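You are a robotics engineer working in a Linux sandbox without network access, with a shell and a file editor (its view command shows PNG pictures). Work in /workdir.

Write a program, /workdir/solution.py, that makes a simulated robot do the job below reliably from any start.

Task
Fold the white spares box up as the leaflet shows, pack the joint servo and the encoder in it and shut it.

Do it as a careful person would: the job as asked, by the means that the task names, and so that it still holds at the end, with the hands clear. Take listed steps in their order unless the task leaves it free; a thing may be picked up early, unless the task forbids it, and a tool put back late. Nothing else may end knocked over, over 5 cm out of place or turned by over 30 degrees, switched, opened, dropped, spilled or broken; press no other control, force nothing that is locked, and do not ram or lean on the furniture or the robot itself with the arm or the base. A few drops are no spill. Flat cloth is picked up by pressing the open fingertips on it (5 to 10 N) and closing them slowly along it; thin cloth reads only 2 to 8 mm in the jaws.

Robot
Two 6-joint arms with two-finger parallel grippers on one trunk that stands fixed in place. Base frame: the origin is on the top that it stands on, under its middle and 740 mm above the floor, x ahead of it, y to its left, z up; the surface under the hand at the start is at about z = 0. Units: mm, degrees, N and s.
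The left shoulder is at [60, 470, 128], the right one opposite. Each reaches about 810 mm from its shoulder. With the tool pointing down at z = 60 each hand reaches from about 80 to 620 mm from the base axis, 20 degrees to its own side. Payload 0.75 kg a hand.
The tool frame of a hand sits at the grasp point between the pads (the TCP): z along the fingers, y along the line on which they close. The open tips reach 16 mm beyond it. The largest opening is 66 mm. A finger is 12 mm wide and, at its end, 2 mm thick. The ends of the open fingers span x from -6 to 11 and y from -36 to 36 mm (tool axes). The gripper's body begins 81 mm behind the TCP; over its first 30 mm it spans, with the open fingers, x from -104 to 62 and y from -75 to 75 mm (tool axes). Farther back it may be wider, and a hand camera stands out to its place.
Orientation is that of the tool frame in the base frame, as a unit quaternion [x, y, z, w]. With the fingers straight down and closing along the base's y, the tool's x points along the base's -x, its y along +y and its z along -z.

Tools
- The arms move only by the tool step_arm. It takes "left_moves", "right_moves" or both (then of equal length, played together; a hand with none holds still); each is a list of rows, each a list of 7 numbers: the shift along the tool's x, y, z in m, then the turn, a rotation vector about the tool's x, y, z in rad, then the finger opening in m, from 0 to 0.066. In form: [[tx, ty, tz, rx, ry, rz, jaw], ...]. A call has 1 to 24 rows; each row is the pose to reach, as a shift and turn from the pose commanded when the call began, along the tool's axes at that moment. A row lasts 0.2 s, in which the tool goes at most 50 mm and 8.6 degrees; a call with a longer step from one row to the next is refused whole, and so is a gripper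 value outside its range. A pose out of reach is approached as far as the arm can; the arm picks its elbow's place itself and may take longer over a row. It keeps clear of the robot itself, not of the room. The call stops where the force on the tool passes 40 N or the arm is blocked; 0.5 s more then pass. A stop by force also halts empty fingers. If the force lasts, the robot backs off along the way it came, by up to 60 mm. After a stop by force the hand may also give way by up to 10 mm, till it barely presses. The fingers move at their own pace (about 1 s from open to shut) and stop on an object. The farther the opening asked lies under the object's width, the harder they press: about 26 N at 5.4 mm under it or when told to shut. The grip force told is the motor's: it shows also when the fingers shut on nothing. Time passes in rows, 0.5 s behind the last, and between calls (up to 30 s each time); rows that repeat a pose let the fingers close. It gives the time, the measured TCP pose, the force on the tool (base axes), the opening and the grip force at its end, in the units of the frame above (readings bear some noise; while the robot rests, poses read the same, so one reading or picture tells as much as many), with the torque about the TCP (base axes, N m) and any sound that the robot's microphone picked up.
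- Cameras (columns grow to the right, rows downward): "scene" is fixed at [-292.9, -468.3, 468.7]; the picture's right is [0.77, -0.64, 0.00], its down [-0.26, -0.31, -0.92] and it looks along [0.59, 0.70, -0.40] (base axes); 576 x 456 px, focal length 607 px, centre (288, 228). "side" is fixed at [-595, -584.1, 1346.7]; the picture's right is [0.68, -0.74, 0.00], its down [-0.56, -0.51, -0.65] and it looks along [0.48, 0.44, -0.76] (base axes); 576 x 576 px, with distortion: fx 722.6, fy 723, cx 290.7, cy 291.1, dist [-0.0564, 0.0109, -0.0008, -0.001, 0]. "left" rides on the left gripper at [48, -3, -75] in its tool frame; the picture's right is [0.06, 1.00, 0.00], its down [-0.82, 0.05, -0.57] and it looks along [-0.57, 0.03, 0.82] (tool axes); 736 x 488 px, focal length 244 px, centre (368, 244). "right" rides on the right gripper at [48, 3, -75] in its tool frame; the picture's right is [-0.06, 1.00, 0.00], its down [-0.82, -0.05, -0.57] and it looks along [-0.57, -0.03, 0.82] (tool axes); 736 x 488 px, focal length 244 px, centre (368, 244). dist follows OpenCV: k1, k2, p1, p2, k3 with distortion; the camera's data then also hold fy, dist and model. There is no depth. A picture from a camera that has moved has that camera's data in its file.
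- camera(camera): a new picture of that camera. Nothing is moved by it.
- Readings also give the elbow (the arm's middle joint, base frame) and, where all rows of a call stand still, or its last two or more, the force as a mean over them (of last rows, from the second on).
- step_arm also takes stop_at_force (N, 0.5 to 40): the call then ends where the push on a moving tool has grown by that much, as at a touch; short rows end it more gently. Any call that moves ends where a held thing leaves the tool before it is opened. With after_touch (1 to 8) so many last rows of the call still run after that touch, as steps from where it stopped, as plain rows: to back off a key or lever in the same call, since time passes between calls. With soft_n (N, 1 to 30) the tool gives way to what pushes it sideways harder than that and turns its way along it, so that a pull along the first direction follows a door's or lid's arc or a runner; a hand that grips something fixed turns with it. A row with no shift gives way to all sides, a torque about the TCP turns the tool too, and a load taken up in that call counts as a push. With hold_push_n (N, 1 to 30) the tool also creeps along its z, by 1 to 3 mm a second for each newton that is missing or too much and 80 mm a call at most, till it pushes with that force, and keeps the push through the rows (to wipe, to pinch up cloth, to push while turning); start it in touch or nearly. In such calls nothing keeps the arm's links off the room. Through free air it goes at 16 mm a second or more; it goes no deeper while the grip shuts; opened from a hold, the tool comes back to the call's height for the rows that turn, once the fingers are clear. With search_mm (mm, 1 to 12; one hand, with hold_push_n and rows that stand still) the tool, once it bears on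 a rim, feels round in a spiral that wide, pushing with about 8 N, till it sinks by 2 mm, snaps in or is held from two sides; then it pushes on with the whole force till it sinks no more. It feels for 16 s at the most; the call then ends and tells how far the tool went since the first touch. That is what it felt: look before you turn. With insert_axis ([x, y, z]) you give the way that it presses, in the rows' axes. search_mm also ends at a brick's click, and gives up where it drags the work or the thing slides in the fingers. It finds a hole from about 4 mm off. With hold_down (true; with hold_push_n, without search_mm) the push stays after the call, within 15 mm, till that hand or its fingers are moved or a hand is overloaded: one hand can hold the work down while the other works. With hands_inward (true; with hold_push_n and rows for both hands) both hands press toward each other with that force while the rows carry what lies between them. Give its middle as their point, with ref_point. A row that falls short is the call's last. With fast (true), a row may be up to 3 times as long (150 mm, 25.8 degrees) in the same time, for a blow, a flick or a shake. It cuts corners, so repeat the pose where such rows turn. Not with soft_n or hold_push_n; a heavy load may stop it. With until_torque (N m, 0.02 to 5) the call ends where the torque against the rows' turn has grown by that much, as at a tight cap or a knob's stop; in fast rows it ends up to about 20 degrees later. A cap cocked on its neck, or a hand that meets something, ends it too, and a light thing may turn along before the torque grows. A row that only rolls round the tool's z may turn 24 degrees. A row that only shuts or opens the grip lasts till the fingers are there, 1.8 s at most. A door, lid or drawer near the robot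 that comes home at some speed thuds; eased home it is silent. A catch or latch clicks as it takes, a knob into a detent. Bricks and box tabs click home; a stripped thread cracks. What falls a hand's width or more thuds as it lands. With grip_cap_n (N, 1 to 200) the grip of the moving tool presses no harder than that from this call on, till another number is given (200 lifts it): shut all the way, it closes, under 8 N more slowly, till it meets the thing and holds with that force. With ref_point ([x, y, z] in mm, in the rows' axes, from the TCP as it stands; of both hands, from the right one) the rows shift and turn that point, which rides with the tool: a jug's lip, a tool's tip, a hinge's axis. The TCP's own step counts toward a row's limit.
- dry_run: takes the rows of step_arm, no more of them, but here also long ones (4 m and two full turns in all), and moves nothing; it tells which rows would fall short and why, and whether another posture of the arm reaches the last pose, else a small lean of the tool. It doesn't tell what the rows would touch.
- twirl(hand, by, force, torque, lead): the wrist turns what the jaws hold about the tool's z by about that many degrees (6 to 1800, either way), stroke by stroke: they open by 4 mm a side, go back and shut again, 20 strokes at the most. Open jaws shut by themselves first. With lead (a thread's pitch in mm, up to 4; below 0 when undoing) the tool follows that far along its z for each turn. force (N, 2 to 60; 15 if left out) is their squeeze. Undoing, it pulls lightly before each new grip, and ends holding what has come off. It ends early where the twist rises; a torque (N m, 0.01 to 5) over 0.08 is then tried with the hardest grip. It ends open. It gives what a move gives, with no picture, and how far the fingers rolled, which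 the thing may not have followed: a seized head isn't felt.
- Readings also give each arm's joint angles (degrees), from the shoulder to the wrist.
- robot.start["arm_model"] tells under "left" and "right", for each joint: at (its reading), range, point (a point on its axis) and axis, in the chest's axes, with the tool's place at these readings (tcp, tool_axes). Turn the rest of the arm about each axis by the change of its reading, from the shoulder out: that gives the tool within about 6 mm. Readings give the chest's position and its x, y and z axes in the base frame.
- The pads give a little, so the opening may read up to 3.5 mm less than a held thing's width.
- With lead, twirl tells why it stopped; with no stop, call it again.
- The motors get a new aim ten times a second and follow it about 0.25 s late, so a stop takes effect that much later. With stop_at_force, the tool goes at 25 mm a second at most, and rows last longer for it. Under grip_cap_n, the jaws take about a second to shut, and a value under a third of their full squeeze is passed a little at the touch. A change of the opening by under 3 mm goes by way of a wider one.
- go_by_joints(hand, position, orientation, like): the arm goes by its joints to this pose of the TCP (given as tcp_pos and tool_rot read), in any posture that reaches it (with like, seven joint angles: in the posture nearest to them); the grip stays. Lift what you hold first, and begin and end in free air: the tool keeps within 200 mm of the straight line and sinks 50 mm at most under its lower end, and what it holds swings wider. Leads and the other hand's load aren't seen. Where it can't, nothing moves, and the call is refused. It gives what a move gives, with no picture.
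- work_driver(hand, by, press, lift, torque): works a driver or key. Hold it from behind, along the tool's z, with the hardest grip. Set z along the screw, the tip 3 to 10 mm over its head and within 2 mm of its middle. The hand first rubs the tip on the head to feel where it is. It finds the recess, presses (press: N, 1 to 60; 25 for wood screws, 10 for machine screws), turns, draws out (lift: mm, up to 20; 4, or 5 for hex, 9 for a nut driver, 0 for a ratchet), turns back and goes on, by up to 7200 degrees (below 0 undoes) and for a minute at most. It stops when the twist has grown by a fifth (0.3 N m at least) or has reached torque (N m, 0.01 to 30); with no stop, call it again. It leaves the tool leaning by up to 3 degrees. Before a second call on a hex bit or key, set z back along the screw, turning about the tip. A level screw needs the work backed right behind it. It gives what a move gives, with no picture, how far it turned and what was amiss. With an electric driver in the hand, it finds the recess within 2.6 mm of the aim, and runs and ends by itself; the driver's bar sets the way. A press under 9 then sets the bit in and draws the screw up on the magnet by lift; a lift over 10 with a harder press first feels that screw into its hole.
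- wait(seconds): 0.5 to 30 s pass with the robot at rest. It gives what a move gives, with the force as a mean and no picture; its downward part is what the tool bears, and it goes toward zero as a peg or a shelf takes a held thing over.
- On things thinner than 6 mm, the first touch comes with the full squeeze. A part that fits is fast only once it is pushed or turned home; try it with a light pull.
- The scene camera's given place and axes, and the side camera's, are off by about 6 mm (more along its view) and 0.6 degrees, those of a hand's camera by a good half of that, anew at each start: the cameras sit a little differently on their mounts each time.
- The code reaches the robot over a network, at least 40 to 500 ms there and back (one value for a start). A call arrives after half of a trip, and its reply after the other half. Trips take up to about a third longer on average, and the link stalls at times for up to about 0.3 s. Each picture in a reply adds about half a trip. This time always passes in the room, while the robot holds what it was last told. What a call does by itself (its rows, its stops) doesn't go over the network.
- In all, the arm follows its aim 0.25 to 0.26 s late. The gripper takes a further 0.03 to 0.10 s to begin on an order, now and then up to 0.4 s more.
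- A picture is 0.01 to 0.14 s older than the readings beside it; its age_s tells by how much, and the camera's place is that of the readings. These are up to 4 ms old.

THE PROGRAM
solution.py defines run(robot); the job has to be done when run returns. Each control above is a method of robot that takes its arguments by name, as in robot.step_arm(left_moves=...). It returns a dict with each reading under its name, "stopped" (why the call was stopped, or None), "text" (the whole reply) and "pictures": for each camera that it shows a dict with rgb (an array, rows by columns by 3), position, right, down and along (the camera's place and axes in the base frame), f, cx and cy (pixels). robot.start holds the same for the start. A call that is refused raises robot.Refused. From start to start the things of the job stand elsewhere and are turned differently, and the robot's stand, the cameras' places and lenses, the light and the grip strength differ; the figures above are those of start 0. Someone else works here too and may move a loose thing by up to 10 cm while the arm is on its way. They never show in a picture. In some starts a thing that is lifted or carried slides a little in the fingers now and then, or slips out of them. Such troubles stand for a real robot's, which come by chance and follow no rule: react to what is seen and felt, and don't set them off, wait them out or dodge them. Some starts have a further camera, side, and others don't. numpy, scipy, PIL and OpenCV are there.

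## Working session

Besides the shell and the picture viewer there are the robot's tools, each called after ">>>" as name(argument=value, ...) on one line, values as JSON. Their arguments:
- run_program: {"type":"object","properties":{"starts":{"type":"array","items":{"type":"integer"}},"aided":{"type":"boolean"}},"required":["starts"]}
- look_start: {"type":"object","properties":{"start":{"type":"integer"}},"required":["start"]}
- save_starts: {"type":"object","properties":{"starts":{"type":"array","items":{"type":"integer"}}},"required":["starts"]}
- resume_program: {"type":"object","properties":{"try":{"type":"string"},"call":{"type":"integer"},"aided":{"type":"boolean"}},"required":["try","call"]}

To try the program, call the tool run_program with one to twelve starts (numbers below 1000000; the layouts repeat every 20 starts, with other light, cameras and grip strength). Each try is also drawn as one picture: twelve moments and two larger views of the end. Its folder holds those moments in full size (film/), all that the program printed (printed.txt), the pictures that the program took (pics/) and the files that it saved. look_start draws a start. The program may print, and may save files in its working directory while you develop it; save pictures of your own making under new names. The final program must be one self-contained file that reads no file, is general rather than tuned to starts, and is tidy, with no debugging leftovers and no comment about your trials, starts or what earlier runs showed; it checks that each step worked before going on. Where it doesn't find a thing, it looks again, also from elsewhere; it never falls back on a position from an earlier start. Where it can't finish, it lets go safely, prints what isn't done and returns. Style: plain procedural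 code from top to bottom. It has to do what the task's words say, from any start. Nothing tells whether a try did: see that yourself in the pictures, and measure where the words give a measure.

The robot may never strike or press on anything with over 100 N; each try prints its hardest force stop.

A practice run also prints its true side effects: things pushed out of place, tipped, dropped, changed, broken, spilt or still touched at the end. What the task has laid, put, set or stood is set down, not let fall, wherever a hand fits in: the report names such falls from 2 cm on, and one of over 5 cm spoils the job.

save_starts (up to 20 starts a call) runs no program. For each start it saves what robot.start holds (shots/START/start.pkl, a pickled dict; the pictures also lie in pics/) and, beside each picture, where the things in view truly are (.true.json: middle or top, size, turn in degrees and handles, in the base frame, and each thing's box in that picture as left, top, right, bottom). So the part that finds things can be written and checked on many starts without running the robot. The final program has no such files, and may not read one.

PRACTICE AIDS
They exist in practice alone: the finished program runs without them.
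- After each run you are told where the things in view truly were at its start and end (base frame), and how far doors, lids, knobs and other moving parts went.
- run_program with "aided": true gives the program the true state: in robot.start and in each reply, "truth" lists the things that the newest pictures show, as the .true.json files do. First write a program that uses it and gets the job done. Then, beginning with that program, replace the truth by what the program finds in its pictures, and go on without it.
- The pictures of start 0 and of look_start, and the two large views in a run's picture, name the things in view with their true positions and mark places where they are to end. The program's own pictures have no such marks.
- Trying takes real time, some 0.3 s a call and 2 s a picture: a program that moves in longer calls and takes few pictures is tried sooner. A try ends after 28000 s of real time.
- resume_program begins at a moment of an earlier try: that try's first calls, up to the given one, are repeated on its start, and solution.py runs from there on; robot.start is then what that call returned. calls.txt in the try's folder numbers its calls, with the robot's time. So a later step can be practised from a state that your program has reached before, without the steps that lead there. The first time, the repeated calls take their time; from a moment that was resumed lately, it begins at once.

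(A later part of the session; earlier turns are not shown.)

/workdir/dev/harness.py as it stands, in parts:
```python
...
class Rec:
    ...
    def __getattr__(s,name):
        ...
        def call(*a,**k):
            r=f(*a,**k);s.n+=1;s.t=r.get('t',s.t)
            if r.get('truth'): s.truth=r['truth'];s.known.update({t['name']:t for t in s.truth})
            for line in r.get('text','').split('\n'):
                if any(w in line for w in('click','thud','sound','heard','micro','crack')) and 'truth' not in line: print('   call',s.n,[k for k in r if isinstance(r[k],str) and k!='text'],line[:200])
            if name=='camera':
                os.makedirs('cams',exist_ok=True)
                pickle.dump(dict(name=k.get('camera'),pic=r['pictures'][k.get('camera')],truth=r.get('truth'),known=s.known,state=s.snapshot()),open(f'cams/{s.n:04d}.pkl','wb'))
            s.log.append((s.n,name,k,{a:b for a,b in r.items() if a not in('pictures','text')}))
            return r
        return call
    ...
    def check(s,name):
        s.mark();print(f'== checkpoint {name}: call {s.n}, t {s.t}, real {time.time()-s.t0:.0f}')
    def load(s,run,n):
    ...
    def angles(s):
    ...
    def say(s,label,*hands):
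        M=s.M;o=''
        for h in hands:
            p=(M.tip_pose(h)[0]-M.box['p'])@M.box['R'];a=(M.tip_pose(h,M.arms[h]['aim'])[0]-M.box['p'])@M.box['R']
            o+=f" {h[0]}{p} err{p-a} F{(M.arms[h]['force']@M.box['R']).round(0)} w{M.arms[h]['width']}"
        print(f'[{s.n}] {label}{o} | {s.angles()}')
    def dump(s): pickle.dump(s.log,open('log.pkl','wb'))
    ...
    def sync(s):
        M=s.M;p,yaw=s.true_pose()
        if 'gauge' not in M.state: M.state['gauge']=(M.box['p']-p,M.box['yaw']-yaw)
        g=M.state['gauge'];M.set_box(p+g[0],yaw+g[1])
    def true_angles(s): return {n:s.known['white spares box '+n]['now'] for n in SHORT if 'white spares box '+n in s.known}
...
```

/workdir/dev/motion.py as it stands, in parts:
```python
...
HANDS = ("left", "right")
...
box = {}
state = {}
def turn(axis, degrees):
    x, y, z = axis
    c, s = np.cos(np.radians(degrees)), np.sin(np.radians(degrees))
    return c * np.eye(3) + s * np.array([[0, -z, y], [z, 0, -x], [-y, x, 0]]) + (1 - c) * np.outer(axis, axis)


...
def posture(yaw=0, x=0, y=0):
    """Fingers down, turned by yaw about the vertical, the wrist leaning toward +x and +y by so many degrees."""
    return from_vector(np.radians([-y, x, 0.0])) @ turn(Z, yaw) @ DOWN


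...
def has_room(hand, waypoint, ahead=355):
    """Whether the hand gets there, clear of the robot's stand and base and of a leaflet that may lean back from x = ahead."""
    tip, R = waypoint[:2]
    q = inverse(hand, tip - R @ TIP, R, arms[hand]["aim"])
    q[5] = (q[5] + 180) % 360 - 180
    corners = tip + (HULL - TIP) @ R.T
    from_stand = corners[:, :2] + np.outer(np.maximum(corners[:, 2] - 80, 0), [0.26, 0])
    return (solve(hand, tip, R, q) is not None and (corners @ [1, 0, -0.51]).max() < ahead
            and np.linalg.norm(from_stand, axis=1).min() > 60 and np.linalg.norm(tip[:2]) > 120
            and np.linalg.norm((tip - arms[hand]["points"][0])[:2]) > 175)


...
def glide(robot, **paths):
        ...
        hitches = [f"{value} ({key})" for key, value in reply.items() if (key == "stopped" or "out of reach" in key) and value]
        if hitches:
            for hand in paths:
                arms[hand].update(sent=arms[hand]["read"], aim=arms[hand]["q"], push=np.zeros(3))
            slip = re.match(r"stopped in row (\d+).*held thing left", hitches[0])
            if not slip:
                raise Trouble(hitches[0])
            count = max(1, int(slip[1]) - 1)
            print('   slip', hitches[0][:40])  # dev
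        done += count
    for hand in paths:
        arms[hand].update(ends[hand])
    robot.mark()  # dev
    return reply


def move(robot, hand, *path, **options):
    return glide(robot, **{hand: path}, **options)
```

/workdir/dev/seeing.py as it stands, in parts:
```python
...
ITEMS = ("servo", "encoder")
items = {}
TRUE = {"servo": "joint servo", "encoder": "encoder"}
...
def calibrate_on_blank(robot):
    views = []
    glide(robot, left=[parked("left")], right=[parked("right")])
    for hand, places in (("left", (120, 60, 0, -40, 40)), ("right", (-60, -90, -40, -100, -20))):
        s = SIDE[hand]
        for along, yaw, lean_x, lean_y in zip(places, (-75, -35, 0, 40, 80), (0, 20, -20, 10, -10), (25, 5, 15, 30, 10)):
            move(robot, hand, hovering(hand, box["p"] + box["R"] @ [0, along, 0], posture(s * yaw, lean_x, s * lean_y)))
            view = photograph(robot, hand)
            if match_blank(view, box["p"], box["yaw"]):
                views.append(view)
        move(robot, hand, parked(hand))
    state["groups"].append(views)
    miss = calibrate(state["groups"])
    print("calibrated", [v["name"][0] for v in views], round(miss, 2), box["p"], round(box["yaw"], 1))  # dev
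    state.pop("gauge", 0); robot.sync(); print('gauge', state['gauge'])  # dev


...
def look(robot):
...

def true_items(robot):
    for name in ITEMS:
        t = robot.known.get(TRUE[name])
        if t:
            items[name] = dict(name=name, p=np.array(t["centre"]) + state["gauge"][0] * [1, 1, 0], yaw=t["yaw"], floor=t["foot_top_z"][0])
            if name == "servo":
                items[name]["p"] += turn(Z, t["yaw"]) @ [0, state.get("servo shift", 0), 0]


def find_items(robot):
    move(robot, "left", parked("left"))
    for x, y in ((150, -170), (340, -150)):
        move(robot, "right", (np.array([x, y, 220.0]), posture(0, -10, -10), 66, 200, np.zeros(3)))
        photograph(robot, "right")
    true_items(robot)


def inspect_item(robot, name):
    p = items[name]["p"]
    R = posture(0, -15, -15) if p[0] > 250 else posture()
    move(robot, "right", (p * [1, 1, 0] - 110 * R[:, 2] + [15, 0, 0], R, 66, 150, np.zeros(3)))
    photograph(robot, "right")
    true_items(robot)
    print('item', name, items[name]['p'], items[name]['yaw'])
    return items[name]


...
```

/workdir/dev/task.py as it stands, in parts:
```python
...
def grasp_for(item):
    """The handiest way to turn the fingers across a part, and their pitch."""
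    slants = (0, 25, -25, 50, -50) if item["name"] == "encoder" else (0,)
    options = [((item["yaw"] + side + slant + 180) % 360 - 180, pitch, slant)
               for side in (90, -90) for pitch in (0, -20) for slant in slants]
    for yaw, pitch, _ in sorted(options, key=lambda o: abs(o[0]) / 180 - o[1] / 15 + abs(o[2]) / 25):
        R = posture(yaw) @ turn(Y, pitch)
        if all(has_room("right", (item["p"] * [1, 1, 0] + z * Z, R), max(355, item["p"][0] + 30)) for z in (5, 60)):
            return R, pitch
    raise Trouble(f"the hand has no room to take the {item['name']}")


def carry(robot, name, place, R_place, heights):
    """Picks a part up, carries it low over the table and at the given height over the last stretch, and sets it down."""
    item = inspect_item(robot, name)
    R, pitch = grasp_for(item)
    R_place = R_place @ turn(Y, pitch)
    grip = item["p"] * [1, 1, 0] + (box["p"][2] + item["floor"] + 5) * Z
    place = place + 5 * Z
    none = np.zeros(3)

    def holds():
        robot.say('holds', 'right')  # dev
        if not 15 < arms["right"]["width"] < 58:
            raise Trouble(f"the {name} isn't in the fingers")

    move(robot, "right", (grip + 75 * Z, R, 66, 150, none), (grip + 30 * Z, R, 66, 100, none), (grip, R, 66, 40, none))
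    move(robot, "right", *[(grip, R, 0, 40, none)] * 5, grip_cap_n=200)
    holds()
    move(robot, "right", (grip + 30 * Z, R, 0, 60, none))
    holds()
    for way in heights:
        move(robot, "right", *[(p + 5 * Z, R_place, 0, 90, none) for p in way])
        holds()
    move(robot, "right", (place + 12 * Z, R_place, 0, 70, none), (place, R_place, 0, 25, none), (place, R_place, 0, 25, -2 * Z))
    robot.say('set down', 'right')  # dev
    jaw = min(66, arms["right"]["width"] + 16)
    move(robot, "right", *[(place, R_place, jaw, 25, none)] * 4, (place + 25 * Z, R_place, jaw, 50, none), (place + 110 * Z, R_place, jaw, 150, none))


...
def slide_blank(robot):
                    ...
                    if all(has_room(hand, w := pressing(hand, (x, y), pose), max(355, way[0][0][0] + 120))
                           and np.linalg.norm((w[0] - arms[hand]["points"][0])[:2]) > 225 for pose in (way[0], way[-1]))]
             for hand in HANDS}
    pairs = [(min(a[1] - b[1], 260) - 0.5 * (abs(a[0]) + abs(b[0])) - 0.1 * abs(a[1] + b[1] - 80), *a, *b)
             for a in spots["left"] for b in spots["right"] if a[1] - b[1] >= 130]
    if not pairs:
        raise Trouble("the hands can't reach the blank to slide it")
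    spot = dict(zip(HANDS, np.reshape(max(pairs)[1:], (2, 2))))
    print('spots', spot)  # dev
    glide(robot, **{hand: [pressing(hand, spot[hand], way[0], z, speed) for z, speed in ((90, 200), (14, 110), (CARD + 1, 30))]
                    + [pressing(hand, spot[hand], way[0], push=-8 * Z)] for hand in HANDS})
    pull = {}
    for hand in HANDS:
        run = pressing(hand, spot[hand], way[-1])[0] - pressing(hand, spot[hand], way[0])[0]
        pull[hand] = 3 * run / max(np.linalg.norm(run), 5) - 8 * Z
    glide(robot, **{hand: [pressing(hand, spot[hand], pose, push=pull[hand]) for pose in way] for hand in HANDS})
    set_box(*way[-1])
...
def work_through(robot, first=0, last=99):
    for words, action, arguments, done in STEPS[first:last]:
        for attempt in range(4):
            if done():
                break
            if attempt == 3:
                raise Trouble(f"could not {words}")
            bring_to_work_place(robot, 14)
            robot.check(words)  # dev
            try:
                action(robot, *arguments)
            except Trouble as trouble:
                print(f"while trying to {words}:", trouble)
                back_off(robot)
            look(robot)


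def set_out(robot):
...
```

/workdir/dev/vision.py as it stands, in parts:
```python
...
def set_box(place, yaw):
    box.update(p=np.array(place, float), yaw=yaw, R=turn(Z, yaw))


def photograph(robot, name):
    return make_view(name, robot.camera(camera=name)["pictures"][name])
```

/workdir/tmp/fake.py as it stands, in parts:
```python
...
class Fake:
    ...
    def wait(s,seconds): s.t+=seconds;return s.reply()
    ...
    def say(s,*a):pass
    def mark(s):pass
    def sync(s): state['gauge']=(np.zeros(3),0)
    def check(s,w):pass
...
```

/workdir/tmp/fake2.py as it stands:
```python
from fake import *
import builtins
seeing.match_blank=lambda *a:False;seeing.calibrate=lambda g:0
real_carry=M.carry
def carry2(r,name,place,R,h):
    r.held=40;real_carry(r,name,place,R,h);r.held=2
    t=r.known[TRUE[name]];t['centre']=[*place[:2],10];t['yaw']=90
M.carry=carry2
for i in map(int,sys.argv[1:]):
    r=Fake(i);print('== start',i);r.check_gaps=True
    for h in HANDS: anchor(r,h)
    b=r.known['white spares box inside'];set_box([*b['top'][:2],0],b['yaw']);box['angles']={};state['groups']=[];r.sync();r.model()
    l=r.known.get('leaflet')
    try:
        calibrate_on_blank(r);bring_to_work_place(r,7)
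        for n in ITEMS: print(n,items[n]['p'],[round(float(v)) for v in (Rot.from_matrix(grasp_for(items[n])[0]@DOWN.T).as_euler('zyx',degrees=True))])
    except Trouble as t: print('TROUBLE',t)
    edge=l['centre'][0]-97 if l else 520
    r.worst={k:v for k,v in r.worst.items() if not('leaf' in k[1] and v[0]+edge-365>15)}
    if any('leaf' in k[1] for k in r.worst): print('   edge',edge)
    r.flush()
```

View /workdir/tmp/m.png

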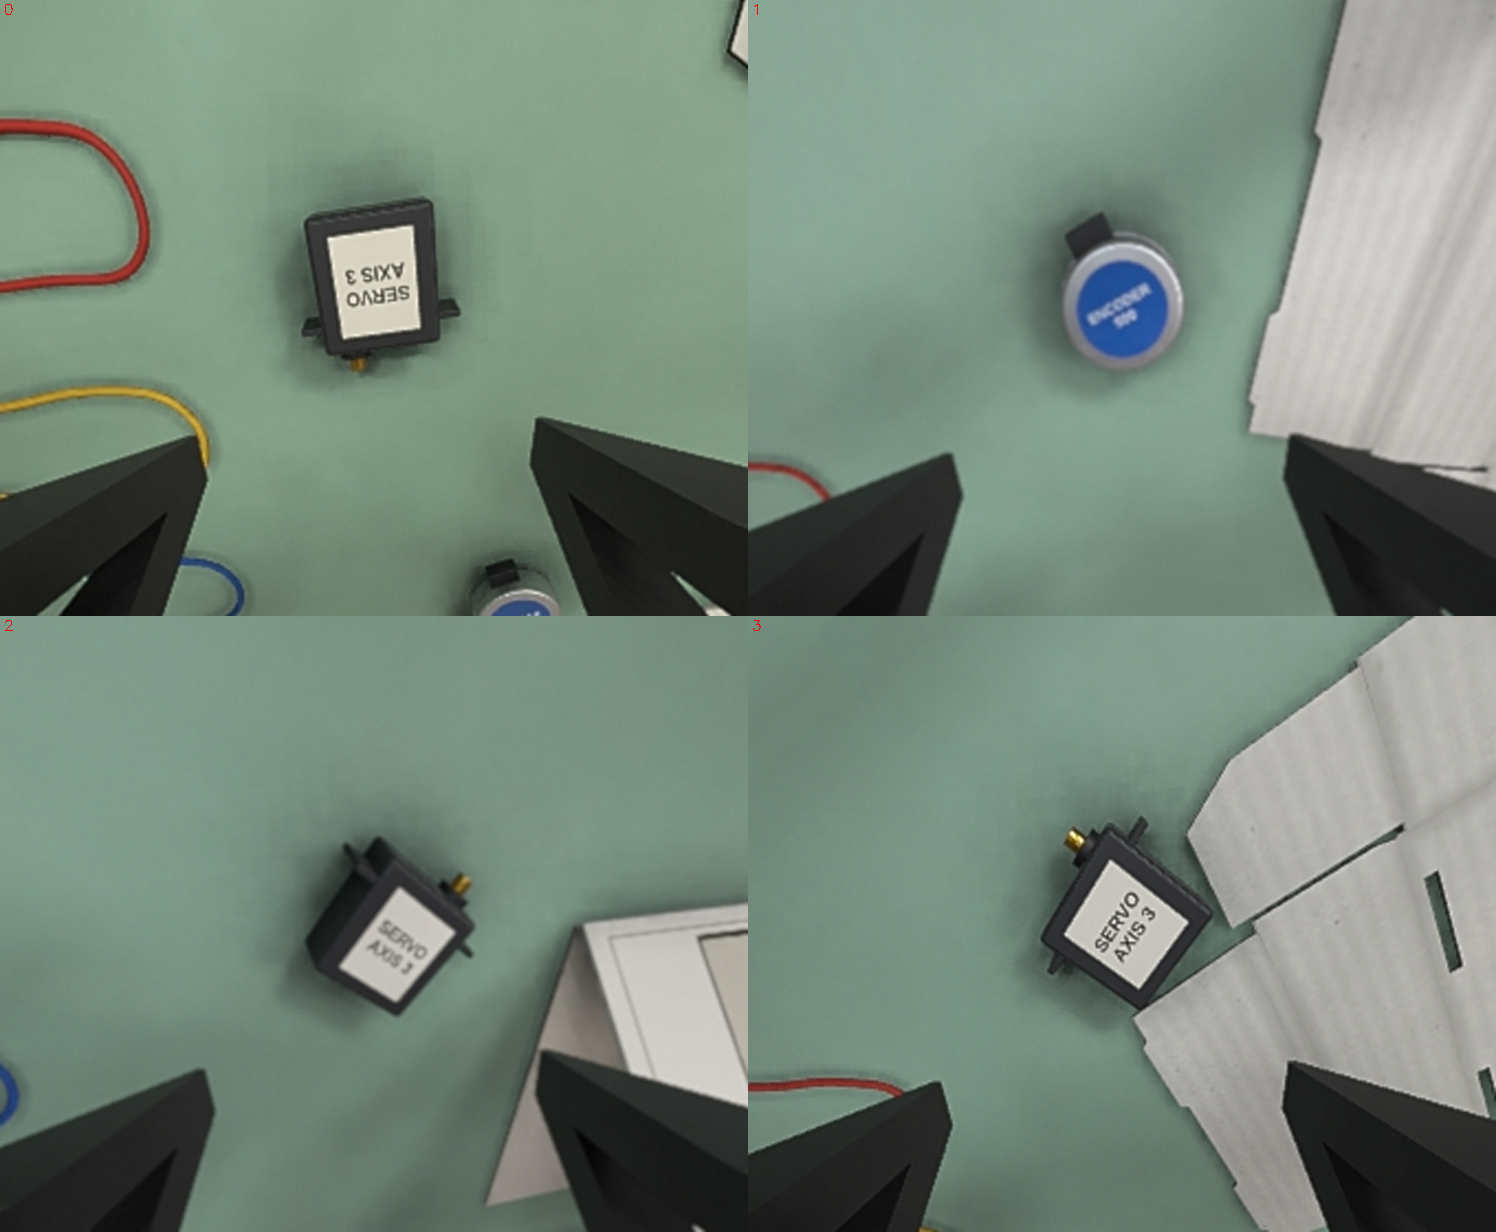

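```bash
cd /workdir; python - <<'E'
s=open('dev/seeing.py').read()
a=s.index('def true_items');b=s.index('def find_items')
s=s[:a]+'''def true_items(robot):
    for name in ITEMS:
        t = robot.known.get(TRUE[name])
        if t:
            R, shift = state["gauge"]
            yaw = t["yaw"] + np.degrees(np.arctan2(R[1, 0], R[0, 0]))
            items[name] = dict(name=name, p=R @ t["centre"] + shift * [1, 1, 0] + turn(Z, yaw) @ [0, -5 if name == "servo" else -3, 0], yaw=yaw, floor=t["foot_top_z"][0])


'''+s[b:]
s=s.replace("print('gauge', state['gauge'])","robot.log_line(f\"gauge {state['gauge'][1]}\")")
s=s.replace('''    print("calibrated", [v["name"][0] for v in views], round(miss, 2), box["p"], round(box["yaw"], 1))  # dev''','''    robot.log_line(f"calibrated {''.join(v['name'][0] for v in views)} {miss:.2f} {box['p']} {box['yaw']:.1f}")  # dev''')
s=s.replace("    print('item', name, items[name]['p'], items[name]['yaw'])\n","")
open('dev/seeing.py','w').write(s)
s=open('dev/harness.py').read()
s=s.replace("""        if 'gauge' not in M.state: M.state['gauge']=(M.box['p']-p,M.box['yaw']-yaw)
        g=M.state['gauge'];M.set_box(p+g[0],yaw+g[1])""","""        if 'gauge' not in M.state: R=M.turn(M.Z,M.box['yaw']-yaw);M.state['gauge']=(R,M.box['p']-R@p)
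        R,t=M.state['gauge'];M.set_box(R@p+t,yaw+np.degrees(np.arctan2(R[1,0],R[0,0])))
    def log_line(s,line):
        with open('log.txt','a') as f: f.write(line+'\\n')""")
s=s.replace("print(f'[{s.n}] {label}{o} | {s.angles()}')","s.log_line(f'[{s.n}] {label}{o} | {s.angles()}')")
s=s.replace("s.mark();print(f'== checkpoint {name}: call {s.n}, t {s.t}, real {time.time()-s.t0:.0f}')","s.mark();s.log_line(f'== {name}: call {s.n}, t {s.t:.0f}, real {time.time()-s.t0:.0f}')")
a=s.index("            for line in r.get('text'");b=s.index("            if name=='camera'")
s=s[:a]+"            if r.get('heard'): s.log_line(f\"   [{s.n}] heard {r['heard']}\")\n"+s[b:]
s=s.replace("            s.log.append((s.n,name,k,{a:b for a,b in r.items() if a not in('pictures','text')}))\n","")
open('dev/harness.py','w').write(s)
s=open('dev/motion.py').read()
s=s.replace("print('   slip', hitches[0][:40])","robot.log_line('   slip ' + hitches[0][:40])")
s=s.replace(".min() > 60 and np.linalg.norm(tip[:2]) > 120",".min() > 58 and np.linalg.norm(tip[:2]) > 80")
open('dev/motion.py','w').write(s)
s=open('dev/task.py').read()
s=s.replace("print('spots', spot)","robot.log_line(f'spots {spot}')")
s=s.replace("for pitch in (0, -20) for slant","for pitch in (0, -20, 17) for slant").replace("abs(o[0]) / 180 - o[1] / 15","abs(o[0]) / 180 + abs(o[1]) / 15 + (o[1] > 0)")
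s=s.replace('''    grip = item["p"] * [1, 1, 0] + (box''','''    grip = (item["p"] - 2 * (name == "servo") * turn(Z, item["yaw"])[:, 1]) * [1, 1, 0] + (box''')
s=s.replace('''                print(f"while trying to {words}:", trouble)''','''                print(f"while trying to {words}:", trouble)
                robot.say(f'TROUBLE {trouble}', *HANDS)  # dev''')
open('dev/task.py','w').write(s)
s=open('tmp/fake.py').read()
s=s.replace("state['gauge']=(np.zeros(3),0)","state['gauge']=(np.eye(3),np.zeros(3))\n    def log_line(s,l):pass")
open('tmp/fake.py','w').write(s)
s=open('dev/seeing.py').read()
a=s.index('def inspect_item');b=s.index('    photograph(robot, "right")\n    true_items(robot)\n    return items')
s=s[:a]+'''def inspect_item(robot, name):
    p = items[name]["p"] * [1, 1, 0]
    for lean_x, lean_y in ((0, 0), (15, 0), (-15, -15), (-25, -20), (25, 0), (0, 20)):
        R = posture(0, lean_x, lean_y)
        waypoint = p - 110 * R[:, 2] + [20, 0, 0], R, 66, 150, np.zeros(3)
        if has_room("right", waypoint, max(355, p[0] + 30)):
            move(robot, "right", waypoint)
            break
'''+s[b:]
open('dev/seeing.py','w').write(s)
E
cat > solution.py <<'E'
import sys; sys.path.insert(0,'/workdir/dev')
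import task as M
from task import *
from harness import Rec
def run(robot):
    robot=Rec(robot,M)
    try:
        set_out(robot)
        work_through(robot)
        robot.wait(seconds=20);look(robot)
        print('done')
    except Trouble as t: print('TROUBLE',t)
    robot.check('end')
E
python tmp/fake2.py 2 6 9 | tr '\n' ' '
```

```text
== start 2 servo [  30. -200.   10.] [0, 0, 0] encoder [ 108. -215.   10.] [0, 0, 0] == start 6 servo [ 110. -215.   10.] [0, 0, 0] encoder [493. -17.  10.] [60, -10, 17] == start 9 servo [  30. -200.   10.] [0, 0, 0] encoder [  83. -293.   10.] [-52, 0, 0] 
```

>>> run_program(starts=[2,4,6,9,19], aided=true)

```text
start 2: the program ran to its end; ended at 785 s after 331 calls; force stops 0; side effects: red patch was pushed out of place; picture: runs/059_start2/film.png
truly, at the start (base frame, mm): white spares box middle [135.0, 224.0, 2.0], turned 9.0 degrees; joint servo middle [98.0, -5.0, 10.0], turned 73.0 degrees; white spares box inside top [135.0, 226.0, 3.0], turned 9.0 degrees; encoder middle [264.0, -44.0, 10.0], turned 87.0 degrees; wiring chart middle [541.0, -497.0, 133.0], turned -90.0 degrees; signal trainer middle [282.0, -498.0, 33.0], turned -90.0 degrees; blue banana plug middle [407.0, -293.0, 6.0], turned -80.0 degrees; blue banana plug middle [367.0, -293.0, 6.0], turned -96.0 degrees; yellow banana plug middle [322.0, -293.0, 6.0], turned -93.0 degrees; yellow banana plug middle [282.0, -293.0, 6.0], turned -70.0 degrees; red banana plug middle [237.0, -293.0, 6.0], turned -100.0 degrees; white spares box right back ear middle [219.0, 344.0, 2.0], turned to 0.0 degrees (shut 90.0, open 0.0); white spares box right side middle [235.0, 239.0, 2.0], turned to -0.0 degrees (shut 90.0, open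 0.0); blue patch lead middle [387.0, -192.0, 3.0]; leaflet middle [499.0, 148.0, 133.0], turned -81.0 degrees; white spares box right lid wing middle [194.0, 446.0, 2.0], turned to 0.0 degrees (shut 90.0, open 0.0)
truly, at the end (base frame, mm): white spares box middle [200.0, 44.0, 5.0], turned 2.0 degrees; joint servo middle [227.0, 46.0, 16.0], turned 92.0 degrees; white spares box inside top [200.0, 45.0, 6.0], turned 2.0 degrees; encoder middle [166.0, 44.0, 16.0], turned 92.0 degrees; white spares box wall top middle [203.0, -33.0, 57.0], turned to 86.4 degrees (shut 90.0, open 0.0); white spares box front wall middle [203.0, -37.0, 33.0], turned to 89.4 degrees (shut 90.0, open 0.0); white spares box inner wall middle [203.0, -30.0, 33.0], turned to 92.7 degrees (shut 90.0, open 0.0); white spares box lid flap middle [203.0, -25.0, 34.0], turned to 86.1 degrees (shut 90.0, open 0.0); white spares box right front ear middle [250.0, -32.0, 33.0], turned to 89.6 degrees (shut 90.0, open 0.0); white spares box left front ear middle [156.0, -36.0, 33.0], turned to 89.6 degrees (shut 90.0, open 0.0); white spares box back wall middle [196.0, 127.0, 26.0], turned to 87.5 degrees (shut 90.0, open 0.0); white spares box right back ear middle [245.0, 125.0, 26.0], turned to 89.4 degrees (shut 90.0, open 0.0); white spares box lid middle [199.0, 53.0, 52.0], turned to 93.6 degrees (shut 90.0, open 0.0); white spares box left back ear middle [147.0, 121.0, 26.0], turned to 89.4 degrees (shut 90.0, open 0.0); red patch lead middle [228.0, -43.0, 5.0]; red banana plug middle [254.0, -106.0, 6.0], turned -154.0 degrees
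truly, parts that move: white spares box right back ear turns from 90 (shut) to 0 (open) degrees: 0 at the start, -73.5 to 154 on the way, 89.4 at the end; white spares box right side turns from 90 (shut) to 0 (open) degrees: -0 at the start, -0 to 159.4 on the way, 89.8 at the end; white spares box right lid wing turns from 90 (shut) to 0 (open) degrees: 0 at the start, 0 to 152 on the way, 88.6 at the end; white spares box back wall turns from 90 (shut) to 0 (open) degrees: -0 at the start, -0.1 to 90.5 on the way, 87.5 at the end; white spares box right front ear turns from 90 (shut) to 0 (open) degrees: -0 at the start, -73.5 to 154.2 on the way, 89.6 at the end; white spares box left back ear turns from 90 (shut) to 0 (open) degrees: 0 at the start, -58 to 155.1 on the way, 89.4 at the end; white spares box lid turns from 90 (shut) to 0 (open) degrees: 0 at the start, -1.8 to 93.6 on the way, 93.6 at the end; white spares box left side turns from 90 (shut) to 0 (open) degrees: -0 at the start, -0 to 156.9 on the way, 89.9 at the end
while trying to pack the servo: the servo isn't in the fingers
done

start 4: the program ran to its end; ended at 784 s after 321 calls; force stops 0; side effects: none; picture: runs/059_start4/film.png
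truly, at the start (base frame, mm): white spares box middle [156.0, 104.0, 2.0], turned -10.0 degrees; joint servo middle [348.0, -130.0, 10.0], turned 48.0 degrees; white spares box inside top [156.0, 106.0, 3.0], turned -10.0 degrees; encoder middle [139.0, -138.0, 10.0], turned 114.0 degrees; leaflet middle [472.0, 151.0, 133.0], turned -93.0 degrees; white spares box right back ear middle [273.0, 192.0, 2.0], turned to 0.0 degrees (shut 90.0, open 0.0); white spares box right front ear middle [238.0, -19.0, 2.0], turned to -0.0 degrees (shut 90.0, open 0.0); white spares box right side middle [256.0, 87.0, 2.0], turned to -0.0 degrees (shut 90.0, open 0.0); white spares box right lid wing middle [281.0, 297.0, 2.0], turned to 0.0 degrees (shut 90.0, open 0.0); white spares box inner wall middle [129.0, -55.0, 2.0], turned to 0.0 degrees (shut 90.0, open 0.0); white spares box wall top middle [134.0, -28.0, 2.0], turned to -0.0 degrees (shut 90.0, open 0.0); white spares box back wall middle [174.0, 209.0, 2.0], turned to -0.0 degrees (shut 90.0, open 0.0); white spares box front wall middle [138.0, -1.0, 2.0], turned to -0.0 degrees (shut 90.0, open 0.0); white spares box lid middle [191.0, 309.0, 2.0], turned to 0.0 degrees (shut 90.0, open 0.0); yellow patch lead middle [302.0, -341.0, 3.0]; blue patch lead middle [387.0, -342.0, 3.0]
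truly, at the end (base frame, mm): white spares box middle [194.0, 41.0, 2.0], turned 1.0 degrees; joint servo middle [237.0, 43.0, 13.0], turned -89.0 degrees; white spares box inside top [194.0, 43.0, 3.0], turned 1.0 degrees; encoder middle [163.0, 42.0, 13.0], turned 90.0 degrees; white spares box wall top middle [195.0, -37.0, 50.0], turned to 93.7 degrees (shut 90.0, open 0.0); white spares box lid flap middle [195.0, -29.0, 32.0], turned to 87.4 degrees (shut 90.0, open 0.0); white spares box front wall middle [195.0, -41.0, 26.0], turned to 89.4 degrees (shut 90.0, open 0.0); white spares box inner wall middle [195.0, -33.0, 26.0], turned to 85.5 degrees (shut 90.0, open 0.0); white spares box back wall middle [193.0, 124.0, 26.0], turned to 87.4 degrees (shut 90.0, open 0.0); white spares box right front ear middle [242.0, -37.0, 26.0], turned to 89.6 degrees (shut 90.0, open 0.0); white spares box left front ear middle [148.0, -38.0, 26.0], turned to 89.6 degrees (shut 90.0, open 0.0); white spares box right back ear middle [243.0, 120.0, 26.0], turned to 89.4 degrees (shut 90.0, open 0.0); white spares box lid middle [194.0, 48.0, 51.0], turned to 92.1 degrees (shut 90.0, open 0.0); white spares box left back ear middle [144.0, 119.0, 26.0], turned to 89.4 degrees (shut 90.0, open 0.0); white spares box right lid wing middle [267.0, 46.0, 32.0], turned to 87.9 degrees (shut 90.0, open 0.0); white spares box left lid wing middle [122.0, 44.0, 32.0], turned to 87.9 degrees (shut 90.0, open 0.0)
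truly, parts that move: white spares box right back ear turns from 90 (shut) to 0 (open) degrees: 0 at the start, -74.8 to 153.8 on the way, 89.4 at the end; white spares box right front ear turns from 90 (shut) to 0 (open) degrees: -0 at the start, -74.8 to 154.8 on the way, 89.6 at the end; white spares box right side turns from 90 (shut) to 0 (open) degrees: -0 at the start, -0 to 159.8 on the way, 89.8 at the end; white spares box right lid wing turns from 90 (shut) to 0 (open) degrees: 0 at the start, 0 to 148.9 on the way, 87.9 at the end; white spares box inner wall turns from 90 (shut) to 0 (open) degrees: 0 at the start, -0.1 to 109 on the way, 85.5 at the end; white spares box wall top turns from 90 (shut) to 0 (open) degrees: -0 at the start, -1.2 to 97.5 on the way, 93.7 at the end; white spares box back wall turns from 90 (shut) to 0 (open) degrees: -0 at the start, -0.1 to 90.5 on the way, 87.4 at the end; white spares box front wall turns from 90 (shut) to 0 (open) degrees: -0 at the start, -0.1 to 91.2 on the way, 89.4 at the end
setting the servo aside: the servo isn't in the fingers
done

start 6: the program ran to its end; ended at 785 s after 329 calls; force stops 0; side effects: none; picture: runs/059_start6/film.png
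truly, at the start (base frame, mm): white spares box middle [269.0, 125.0, 2.0], turned 18.0 degrees; joint servo middle [169.0, -41.0, 11.0], turned -146.0 degrees; white spares box inside top [268.0, 127.0, 3.0], turned 18.0 degrees; encoder middle [491.0, -20.0, 10.0], turned 148.0 degrees; white spares box inner wall middle [318.0, -29.0, 2.0], turned to 0.0 degrees (shut 90.0, open 0.0); white spares box wall top middle [310.0, -2.0, 2.0], turned to 0.0 degrees (shut 90.0, open 0.0); white spares box front wall middle [301.0, 24.0, 2.0], turned to -0.0 degrees (shut 90.0, open 0.0); white spares box right front ear middle [398.0, 54.0, 2.0], turned to -0.0 degrees (shut 90.0, open 0.0); white spares box right back ear middle [333.0, 257.0, 2.0], turned to 0.0 degrees (shut 90.0, open 0.0); white spares box left front ear middle [205.0, -8.0, 2.0], turned to -0.0 degrees (shut 90.0, open 0.0); white spares box back wall middle [237.0, 227.0, 2.0], turned to -0.0 degrees (shut 90.0, open 0.0); white spares box right lid wing middle [292.0, 354.0, 2.0], turned to 0.0 degrees (shut 90.0, open 0.0); white spares box right side middle [365.0, 156.0, 2.0], turned to -0.0 degrees (shut 90.0, open 0.0); red patch lead middle [317.0, -241.0, 3.0]; white spares box lid middle [206.0, 323.0, 2.0], turned to 0.0 degrees (shut 90.0, open 0.0); yellow patch lead middle [402.0, -241.0, 3.0]
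truly, at the end (base frame, mm): white spares box middle [205.0, 33.0, 2.0], turned 1.0 degrees; joint servo middle [241.0, 33.0, 13.0], turned -89.0 degrees; white spares box inside top [205.0, 34.0, 3.0], turned 1.0 degrees; encoder middle [171.0, 32.0, 13.0], turned 91.0 degrees; white spares box wall top middle [207.0, -46.0, 51.0], turned to 83.2 degrees (shut 90.0, open 0.0); white spares box lid flap middle [206.0, -38.0, 32.0], turned to 87.6 degrees (shut 90.0, open 0.0); white spares box front wall middle [207.0, -49.0, 26.0], turned to 89.4 degrees (shut 90.0, open 0.0); white spares box inner wall middle [206.0, -42.0, 27.0], turned to 96.0 degrees (shut 90.0, open 0.0); white spares box back wall middle [203.0, 115.0, 26.0], turned to 87.3 degrees (shut 90.0, open 0.0); white spares box left front ear middle [159.0, -47.0, 26.0], turned to 89.6 degrees (shut 90.0, open 0.0); white spares box right front ear middle [254.0, -45.0, 26.0], turned to 89.6 degrees (shut 90.0, open 0.0); white spares box lid middle [205.0, 40.0, 51.0], turned to 91.9 degrees (shut 90.0, open 0.0); white spares box right back ear middle [252.0, 112.0, 26.0], turned to 89.4 degrees (shut 90.0, open 0.0); white spares box left back ear middle [154.0, 110.0, 26.0], turned to 89.4 degrees (shut 90.0, open 0.0); white spares box left lid wing middle [132.0, 35.0, 33.0], turned to 87.8 degrees (shut 90.0, open 0.0); white spares box right lid wing middle [277.0, 38.0, 33.0], turned to 87.9 degrees (shut 90.0, open 0.0)
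truly, parts that move: white spares box inner wall turns from 90 (shut) to 0 (open) degrees: 0 at the start, -0.1 to 110 on the way, 96 at the end; white spares box wall top turns from 90 (shut) to 0 (open) degrees: 0 at the start, -1.2 to 97.3 on the way, 83.2 at the end; white spares box front wall turns from 90 (shut) to 0 (open) degrees: -0 at the start, -0.1 to 91 on the way, 89.4 at the end; white spares box right front ear turns from 90 (shut) to 0 (open) degrees: -0 at the start, -77.1 to 154.5 on the way, 89.6 at the end; white spares box right back ear turns from 90 (shut) to 0 (open) degrees: 0 at the start, -77.1 to 154 on the way, 89.4 at the end; white spares box left front ear turns from 90 (shut) to 0 (open) degrees: -0 at the start, -65.9 to 153.7 on the way, 89.6 at the end; white spares box back wall turns from 90 (shut) to 0 (open) degrees: -0 at the start, -0.2 to 90.5 on the way, 87.3 at the end; white spares box right lid wing turns from 90 (shut) to 0 (open) degrees: 0 at the start, 0 to 150.7 on the way, 87.9 at the end
done

start 9: the program ran to its end; ended at 573 s after 264 calls; force stops 0; side effects: none; picture: runs/059_start9/film.png
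truly, at the start (base frame, mm): white spares box middle [249.0, -55.0, 2.0], turned 5.0 degrees; joint servo middle [93.0, -165.0, 10.0], turned -79.0 degrees; white spares box inside top [249.0, -53.0, 3.0], turned 5.0 degrees; encoder middle [81.0, -291.0, 10.0], turned 38.0 degrees; blue banana plug middle [367.0, -443.0, 6.0], turned -96.0 degrees; yellow banana plug middle [322.0, -443.0, 6.0], turned -93.0 degrees; blue banana plug middle [407.0, -443.0, 6.0], turned -80.0 degrees; yellow banana plug middle [282.0, -443.0, 6.0], turned -70.0 degrees; blue patch lead middle [387.0, -342.0, 3.0]; yellow patch lead middle [302.0, -341.0, 3.0]; red banana plug middle [237.0, -443.0, 6.0], turned -100.0 degrees; red banana plug middle [197.0, -443.0, 6.0], turned -100.0 degrees; red patch lead middle [217.0, -341.0, 3.0]; signal trainer middle [282.0, -648.0, 33.0], turned -90.0 degrees; wiring chart middle [541.0, -648.0, 133.0], turned -90.0 degrees; white spares box inner wall middle [262.0, -216.0, 2.0], turned to 0.0 degrees (shut 90.0, open 0.0)
truly, at the end (base frame, mm): white spares box middle [200.0, 134.0, 2.0], turned 4.0 degrees; joint servo middle [33.0, -200.0, 10.0], turned -90.0 degrees; white spares box inside top [200.0, 135.0, 3.0], turned 4.0 degrees; encoder middle [81.0, -291.0, 10.0], turned 38.0 degrees; white spares box inner wall middle [208.0, 8.0, 50.0], turned to 39.6 degrees (shut 90.0, open 0.0); white spares box wall top middle [208.0, 5.0, 24.0], turned to 37.8 degrees (shut 90.0, open 0.0); white spares box right back ear middle [246.0, 217.0, 28.0], turned to 84.5 degrees (shut 90.0, open 0.0); white spares box left back ear middle [146.0, 211.0, 26.0], turned to 84.5 degrees (shut 90.0, open 0.0); white spares box right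 side middle [278.0, 138.0, 26.0], turned to 86.7 degrees (shut 90.0, open 0.0); white spares box front wall middle [207.0, 29.0, 11.0], turned to 22.7 degrees (shut 90.0, open 0.0); white spares box left front ear middle [158.0, 48.0, 26.0], turned to 81.9 degrees (shut 90.0, open 0.0); white spares box right front ear middle [254.0, 55.0, 28.0], turned to 83.5 degrees (shut 90.0, open 0.0); white spares box left side middle [123.0, 129.0, 26.0], turned to 89.2 degrees (shut 90.0, open 0.0); white spares box back wall middle [194.0, 240.0, 2.0], turned to -0.0 degrees (shut 90.0, open 0.0); white spares box lid middle [187.0, 340.0, 2.0], turned to 0.0 degrees (shut 90.0, open 0.0); white spares box right lid wing middle [278.0, 349.0, 2.0], turned to 0.3 degrees (shut 90.0, open 0.0)
truly, parts that move: white spares box inner wall turns from 90 (shut) to 0 (open) degrees: 0 at the start, -0.2 to 81 on the way, 39.6 at the end; white spares box lid flap turns from 90 (shut) to 0 (open) degrees: 0 at the start, 0 to 0.2 on the way, 0.2 at the end; white spares box wall top turns from 90 (shut) to 0 (open) degrees: -0 at the start, -1.4 to 95.5 on the way, 37.8 at the end; white spares box front wall turns from 90 (shut) to 0 (open) degrees: -0 at the start, -0.1 to 91.1 on the way, 22.7 at the end; white spares box lid turns from 90 (shut) to 0 (open) degrees: 0 at the start, -0.7 to 0.4 on the way, 0 at the end; white spares box right lid wing turns from 90 (shut) to 0 (open) degrees: 0 at the start, 0 to 0.4 on the way, 0.3 at the end; white spares box left lid wing turns from 90 (shut) to 0 (open) degrees: 0 at the start, 0 to 1.4 on the way, 1.3 at the end; white spares box back wall turns from 90 (shut) to 0 (open) degrees: -0 at the start, -1.4 to 0.5 on the way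, -0 at the end
TROUBLE could not roll the front wall over

start 19: the program ran to its end; ended at 831 s after 321 calls; force stops 0; side effects: none; picture: runs/059_start19/film.png
truly, at the start (base frame, mm): white spares box middle [176.0, 86.0, 2.0], turned -39.0 degrees; joint servo middle [149.0, -111.0, 10.0], turned -98.0 degrees; white spares box inside top [177.0, 88.0, 3.0], turned -39.0 degrees; encoder middle [417.0, -134.0, 10.0], turned -10.0 degrees; white spares box right back ear middle [321.0, 105.0, 2.0], turned to 0.0 degrees (shut 90.0, open 0.0); leaflet middle [522.0, 184.0, 133.0], turned -91.0 degrees; white spares box right lid wing middle [379.0, 192.0, 2.0], turned to 0.0 degrees (shut 90.0, open 0.0); white spares box back wall middle [243.0, 169.0, 2.0], turned to -0.0 degrees (shut 90.0, open 0.0); white spares box right front ear middle [186.0, -61.0, 2.0], turned to -0.0 degrees (shut 90.0, open 0.0); white spares box right side middle [254.0, 23.0, 2.0], turned to -0.0 degrees (shut 90.0, open 0.0); white spares box lid middle [307.0, 247.0, 2.0], turned to 0.0 degrees (shut 90.0, open 0.0); yellow patch lead middle [352.0, -291.0, 3.0]; red patch lead middle [267.0, -291.0, 3.0]; blue patch lead middle [437.0, -292.0, 3.0]; white spares box lid flap middle [367.0, 322.0, 2.0], turned to 0.0 degrees (shut 90.0, open 0.0); white spares box left back ear middle [164.0, 232.0, 2.0], turned to 0.0 degrees (shut 90.0, open 0.0)
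truly, at the end (base frame, mm): white spares box middle [209.0, 30.0, 2.0], turned 2.0 degrees; joint servo middle [245.0, 34.0, 13.0], turned -88.0 degrees; white spares box inside top [208.0, 32.0, 3.0], turned 2.0 degrees; encoder middle [180.0, 32.0, 13.0], turned -88.0 degrees; white spares box wall top middle [211.0, -48.0, 51.0], turned to 89.8 degrees (shut 90.0, open 0.0); white spares box lid flap middle [211.0, -40.0, 35.0], turned to 88.4 degrees (shut 90.0, open 0.0); white spares box back wall middle [206.0, 113.0, 26.0], turned to 87.2 degrees (shut 90.0, open 0.0); white spares box front wall middle [211.0, -52.0, 26.0], turned to 89.4 degrees (shut 90.0, open 0.0); white spares box inner wall middle [211.0, -45.0, 26.0], turned to 89.4 degrees (shut 90.0, open 0.0); white spares box right back ear middle [255.0, 110.0, 26.0], turned to 89.4 degrees (shut 90.0, open 0.0); white spares box left back ear middle [157.0, 107.0, 26.0], turned to 89.4 degrees (shut 90.0, open 0.0); white spares box right front ear middle [258.0, -47.0, 26.0], turned to 89.6 degrees (shut 90.0, open 0.0); white spares box lid middle [208.0, 37.0, 53.0], turned to 90.9 degrees (shut 90.0, open 0.0); white spares box left front ear middle [164.0, -50.0, 26.0], turned to 89.6 degrees (shut 90.0, open 0.0); white spares box right lid wing middle [281.0, 36.0, 34.0], turned to 87.9 degrees (shut 90.0, open 0.0); white spares box left lid wing middle [136.0, 31.0, 34.0], turned to 88.4 degrees (shut 90.0, open 0.0)
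truly, parts that move: white spares box right back ear turns from 90 (shut) to 0 (open) degrees: 0 at the start, -75.6 to 153.9 on the way, 89.4 at the end; white spares box right lid wing turns from 90 (shut) to 0 (open) degrees: 0 at the start, 0 to 150.3 on the way, 87.9 at the end; white spares box back wall turns from 90 (shut) to 0 (open) degrees: -0 at the start, -0.1 to 90.5 on the way, 87.2 at the end; white spares box right front ear turns from 90 (shut) to 0 (open) degrees: -0 at the start, -75.7 to 154.4 on the way, 89.6 at the end; white spares box right side turns from 90 (shut) to 0 (open) degrees: -0 at the start, -0 to 160 on the way, 89.9 at the end; white spares box lid turns from 90 (shut) to 0 (open) degrees: 0 at the start, -1.9 to 90.9 on the way, 90.9 at the end; white spares box lid flap turns from 90 (shut) to 0 (open) degrees: 0 at the start, -15.9 to 98.2 on the way, 88.4 at the end; white spares box left back ear turns from 90 (shut) to 0 (open) degrees: 0 at the start, -56.7 to 153.5 on the way, 89.4 at the end
while trying to pack the servo: the servo isn't in the fingers
done
```

```bash
cd /workdir; for d in runs/059*; do echo "#### $d"; grep -E "^==|look|TROUBLE|heard|slip" $d/log.txt | sed 's/  */ /g' | cut -c1-170; done
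```

```text
#### runs/059_start19
[46] look | 
[52] look | 
[60] look | 
[66] look | 
[92] look | 
== fold the right side up: call 92, t 186, real 302
[113] look | RBE=-42 RFE=-42 RS=94
== fold the left side up: call 113, t 243, real 406
[134] look | LFE=-35 LBE=-31 LS=93
== fold the back ears in: call 134, t 300, real 507
[154] look | LBE=86
== fold the front ears in: call 154, t 362, real 625
[174] look | LFE=90
== roll the front wall over: call 174, t 431, real 752
 [198] heard click, click
[205] look | box[208 36 2 0]
== crease the back wall: call 205, t 501, real 889
[215] look | box[208 35 1 0] LBE=85 BW=15
== raise the back wall: call 215, t 530, real 938
[226] look | LID=4 BW=41 RBE=86 LBE=86
== fold the wings in: call 226, t 569, real 1003
[245] look | FL=-5 LID=4 RW=88 LW=89 BW=40 RBE=86 LBE=86
== fold the flap in: call 245, t 639, real 1137
[256] look | FL=44 LID=4 RBE=86 BW=38
== pack the servo: call 256, t 670, real 1194
 slip stopped in row 12 (right hand): the held
[264] TROUBLE the servo isn't in the fingers l[ 59.1 250.8 209.8] err[-0.5 -1. 0.3] F[ 2. -2. 3.] w65.8 r[ 32.5 -140.2 35.9] err[ 1.5 -0.2 0.9] F[ 1. -0. -3.] w0.1 | 
[269] look | 
== pack the servo: call 269, t 696, real 1229
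[282] look | 
== pack the encoder: call 282, t 723, real 1268
[295] look | 
== shut the lid: call 295, t 754, real 1313
[317] look | 
[321] look | 
== end: call 321, t 830, real 1431
#### runs/059_start2
[59] look | 
[65] look | 
[73] look | 
[79] look | 
[105] look | 
== fold the right side up: call 105, t 192, real 361
[126] look | box[201 44 2 0] RBE=-40 RFE=-40 RS=93
== fold the left side up: call 126, t 244, real 471
[147] look | LFE=-36 LBE=-31 LS=93
== fold the back ears in: call 147, t 297, real 578
[167] look | LBE=86
== fold the front ears in: call 167, t 356, real 705
[187] look | LFE=90
== roll the front wall over: call 187, t 421, real 846
 [210] heard click, click
[218] look | 
== crease the back wall: call 218, t 485, real 1054
[228] look | box[199 44 3 8] BW=14
== raise the back wall: call 228, t 512, real 1111
[239] look | box[198 44 3 4] LID=7 RBE=86
== fold the wings in: call 239, t 548, real 1186
[258] look | box[198 46 2 4] RW=89 FL=-2 LID=5 LW=88 RBE=86 BW=39 LBE=86
== fold the flap in: call 258, t 614, real 1338
[269] look | box[199 47 2 4] FL=43 LID=6
== pack the servo: call 269, t 644, real 1398
[274] TROUBLE the servo isn't in the fingers l[ 53.2 241.3 208.9] err[-0.9 -0.2 0.2] F[ 1. -1. 0.] w65.7 r[-186.7 -244.8 6.2] err[ 1. -0.4 1.2] F[ 0. -4. -1.] w0.2 | 
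[279] look | 
== pack the servo: call 279, t 662, real 1422
[292] look | servo[225 48 17 91 3]
== pack the encoder: call 292, t 689, real 1471
[305] look | 
== shut the lid: call 305, t 714, real 1515
[327] look | 
[331] look | 
== end: call 331, t 784, real 1668
#### runs/059_start4
[73] look | 
[79] look | 
[105] look | 
== fold the right side up: call 105, t 204, real 356
[126] look | RBE=-40 RFE=-40 RS=94
== fold the left side up: call 126, t 257, real 465
[147] look | LBE=-33 LFE=-38 LS=93
== fold the back ears in: call 147, t 311, real 569
[167] look | LBE=85 LS=91
== fold the front ears in: call 167, t 370, real 696
[187] look | LFE=90
== roll the front wall over: call 187, t 435, real 825
 [210] heard click, click
[218] look | 
== crease the back wall: call 218, t 500, real 965
[228] look | box[194 48 1 0] LBE=85 BW=16
== raise the back wall: call 228, t 527, real 1016
[239] look | LID=6 RBE=86 BW=41 LBE=86
== fold the wings in: call 239, t 564, real 1082
[258] look | FL=-4 LID=5 RW=87 LW=87 BW=40 RBE=86 LBE=86
== fold the flap in: call 258, t 631, real 1227
[269] look | FL=43 LID=5 BW=38
== pack the servo: call 269, t 660, real 1284
[282] look | 
== pack the encoder: call 282, t 687, real 1328
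[295] look | 
== shut the lid: call 295, t 712, real 1369
[317] look | box[194 41 1 0]
[321] look | 
== end: call 321, t 784, real 1490
#### runs/059_start6
[46] look | 
[52] look | 
[60] look | 
[66] look | 
[92] look | 
== fold the right side up: call 92, t 166, real 305
[113] look | RBE=-42 RFE=-42 RS=94
== fold the left side up: call 113, t 218, real 408
[134] look | LFE=-36 LBE=-31 LS=93
== fold the back ears in: call 134, t 271, real 511
[154] look | LBE=85
== fold the front ears in: call 154, t 332, real 638
[174] look | LFE=89
== roll the front wall over: call 174, t 399, real 776
[205] look | 
== roll the front wall over: call 205, t 462, real 913
 [220] heard click, click
[226] look | 
== crease the back wall: call 226, t 502, real 993
[236] look | box[204 38 2 0] RBE=85 BW=15
== raise the back wall: call 236, t 528, real 1040
[247] look | LID=4 BW=40 RBE=86 LBE=86
== fold the wings in: call 247, t 565, real 1105
[266] look | FL=-5 LID=4 RW=88 LW=87 BW=39 RBE=86 LBE=85
== fold the flap in: call 266, t 631, real 1248
[277] look | FL=43 LID=4 RBE=86 BW=37
== pack the servo: call 277, t 660, real 1304
[290] look | 
== pack the encoder: call 290, t 685, real 1345
[303] look | 
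== shut the lid: call 303, t 715, real 1391
[325] look | servo[241 33 13 -89 0]
[329] look | 
== end: call 329, t 785, real 1511
#### runs/059_start9
[46] look | 
[52] look | 
[60] look | 
[66] look | 
[92] look | 
== fold the right side up: call 92, t 166, real 302
[113] look | RBE=-41 RFE=-41 RS=94
== fold the left side up: call 113, t 220, real 409
[134] look | LFE=-36 LBE=-32 LS=93
== fold the back ears in: call 134, t 274, real 513
[154] look | LBE=85
== fold the front ears in: call 154, t 334, real 639
[174] look | LFE=90
== roll the front wall over: call 174, t 400, real 773
 slip stopped in row 4 (right hand): the held 
 slip stopped in row 4 (right hand): the held 
[207] look | box[208 39 2 0] IW=40 WT=52 FW=50
== roll the front wall over: call 207, t 468, real 920
 slip stopped in row 13 (right hand): the held
[229] look | box[211 87 1 0] IW=30 WT=26 RFE=84 FW=26
[237] look | 
[243] look | 
== roll the front wall over: call 243, t 531, real 1037
[264] look | LFE=82
== end: call 264, t 572, real 1105
```

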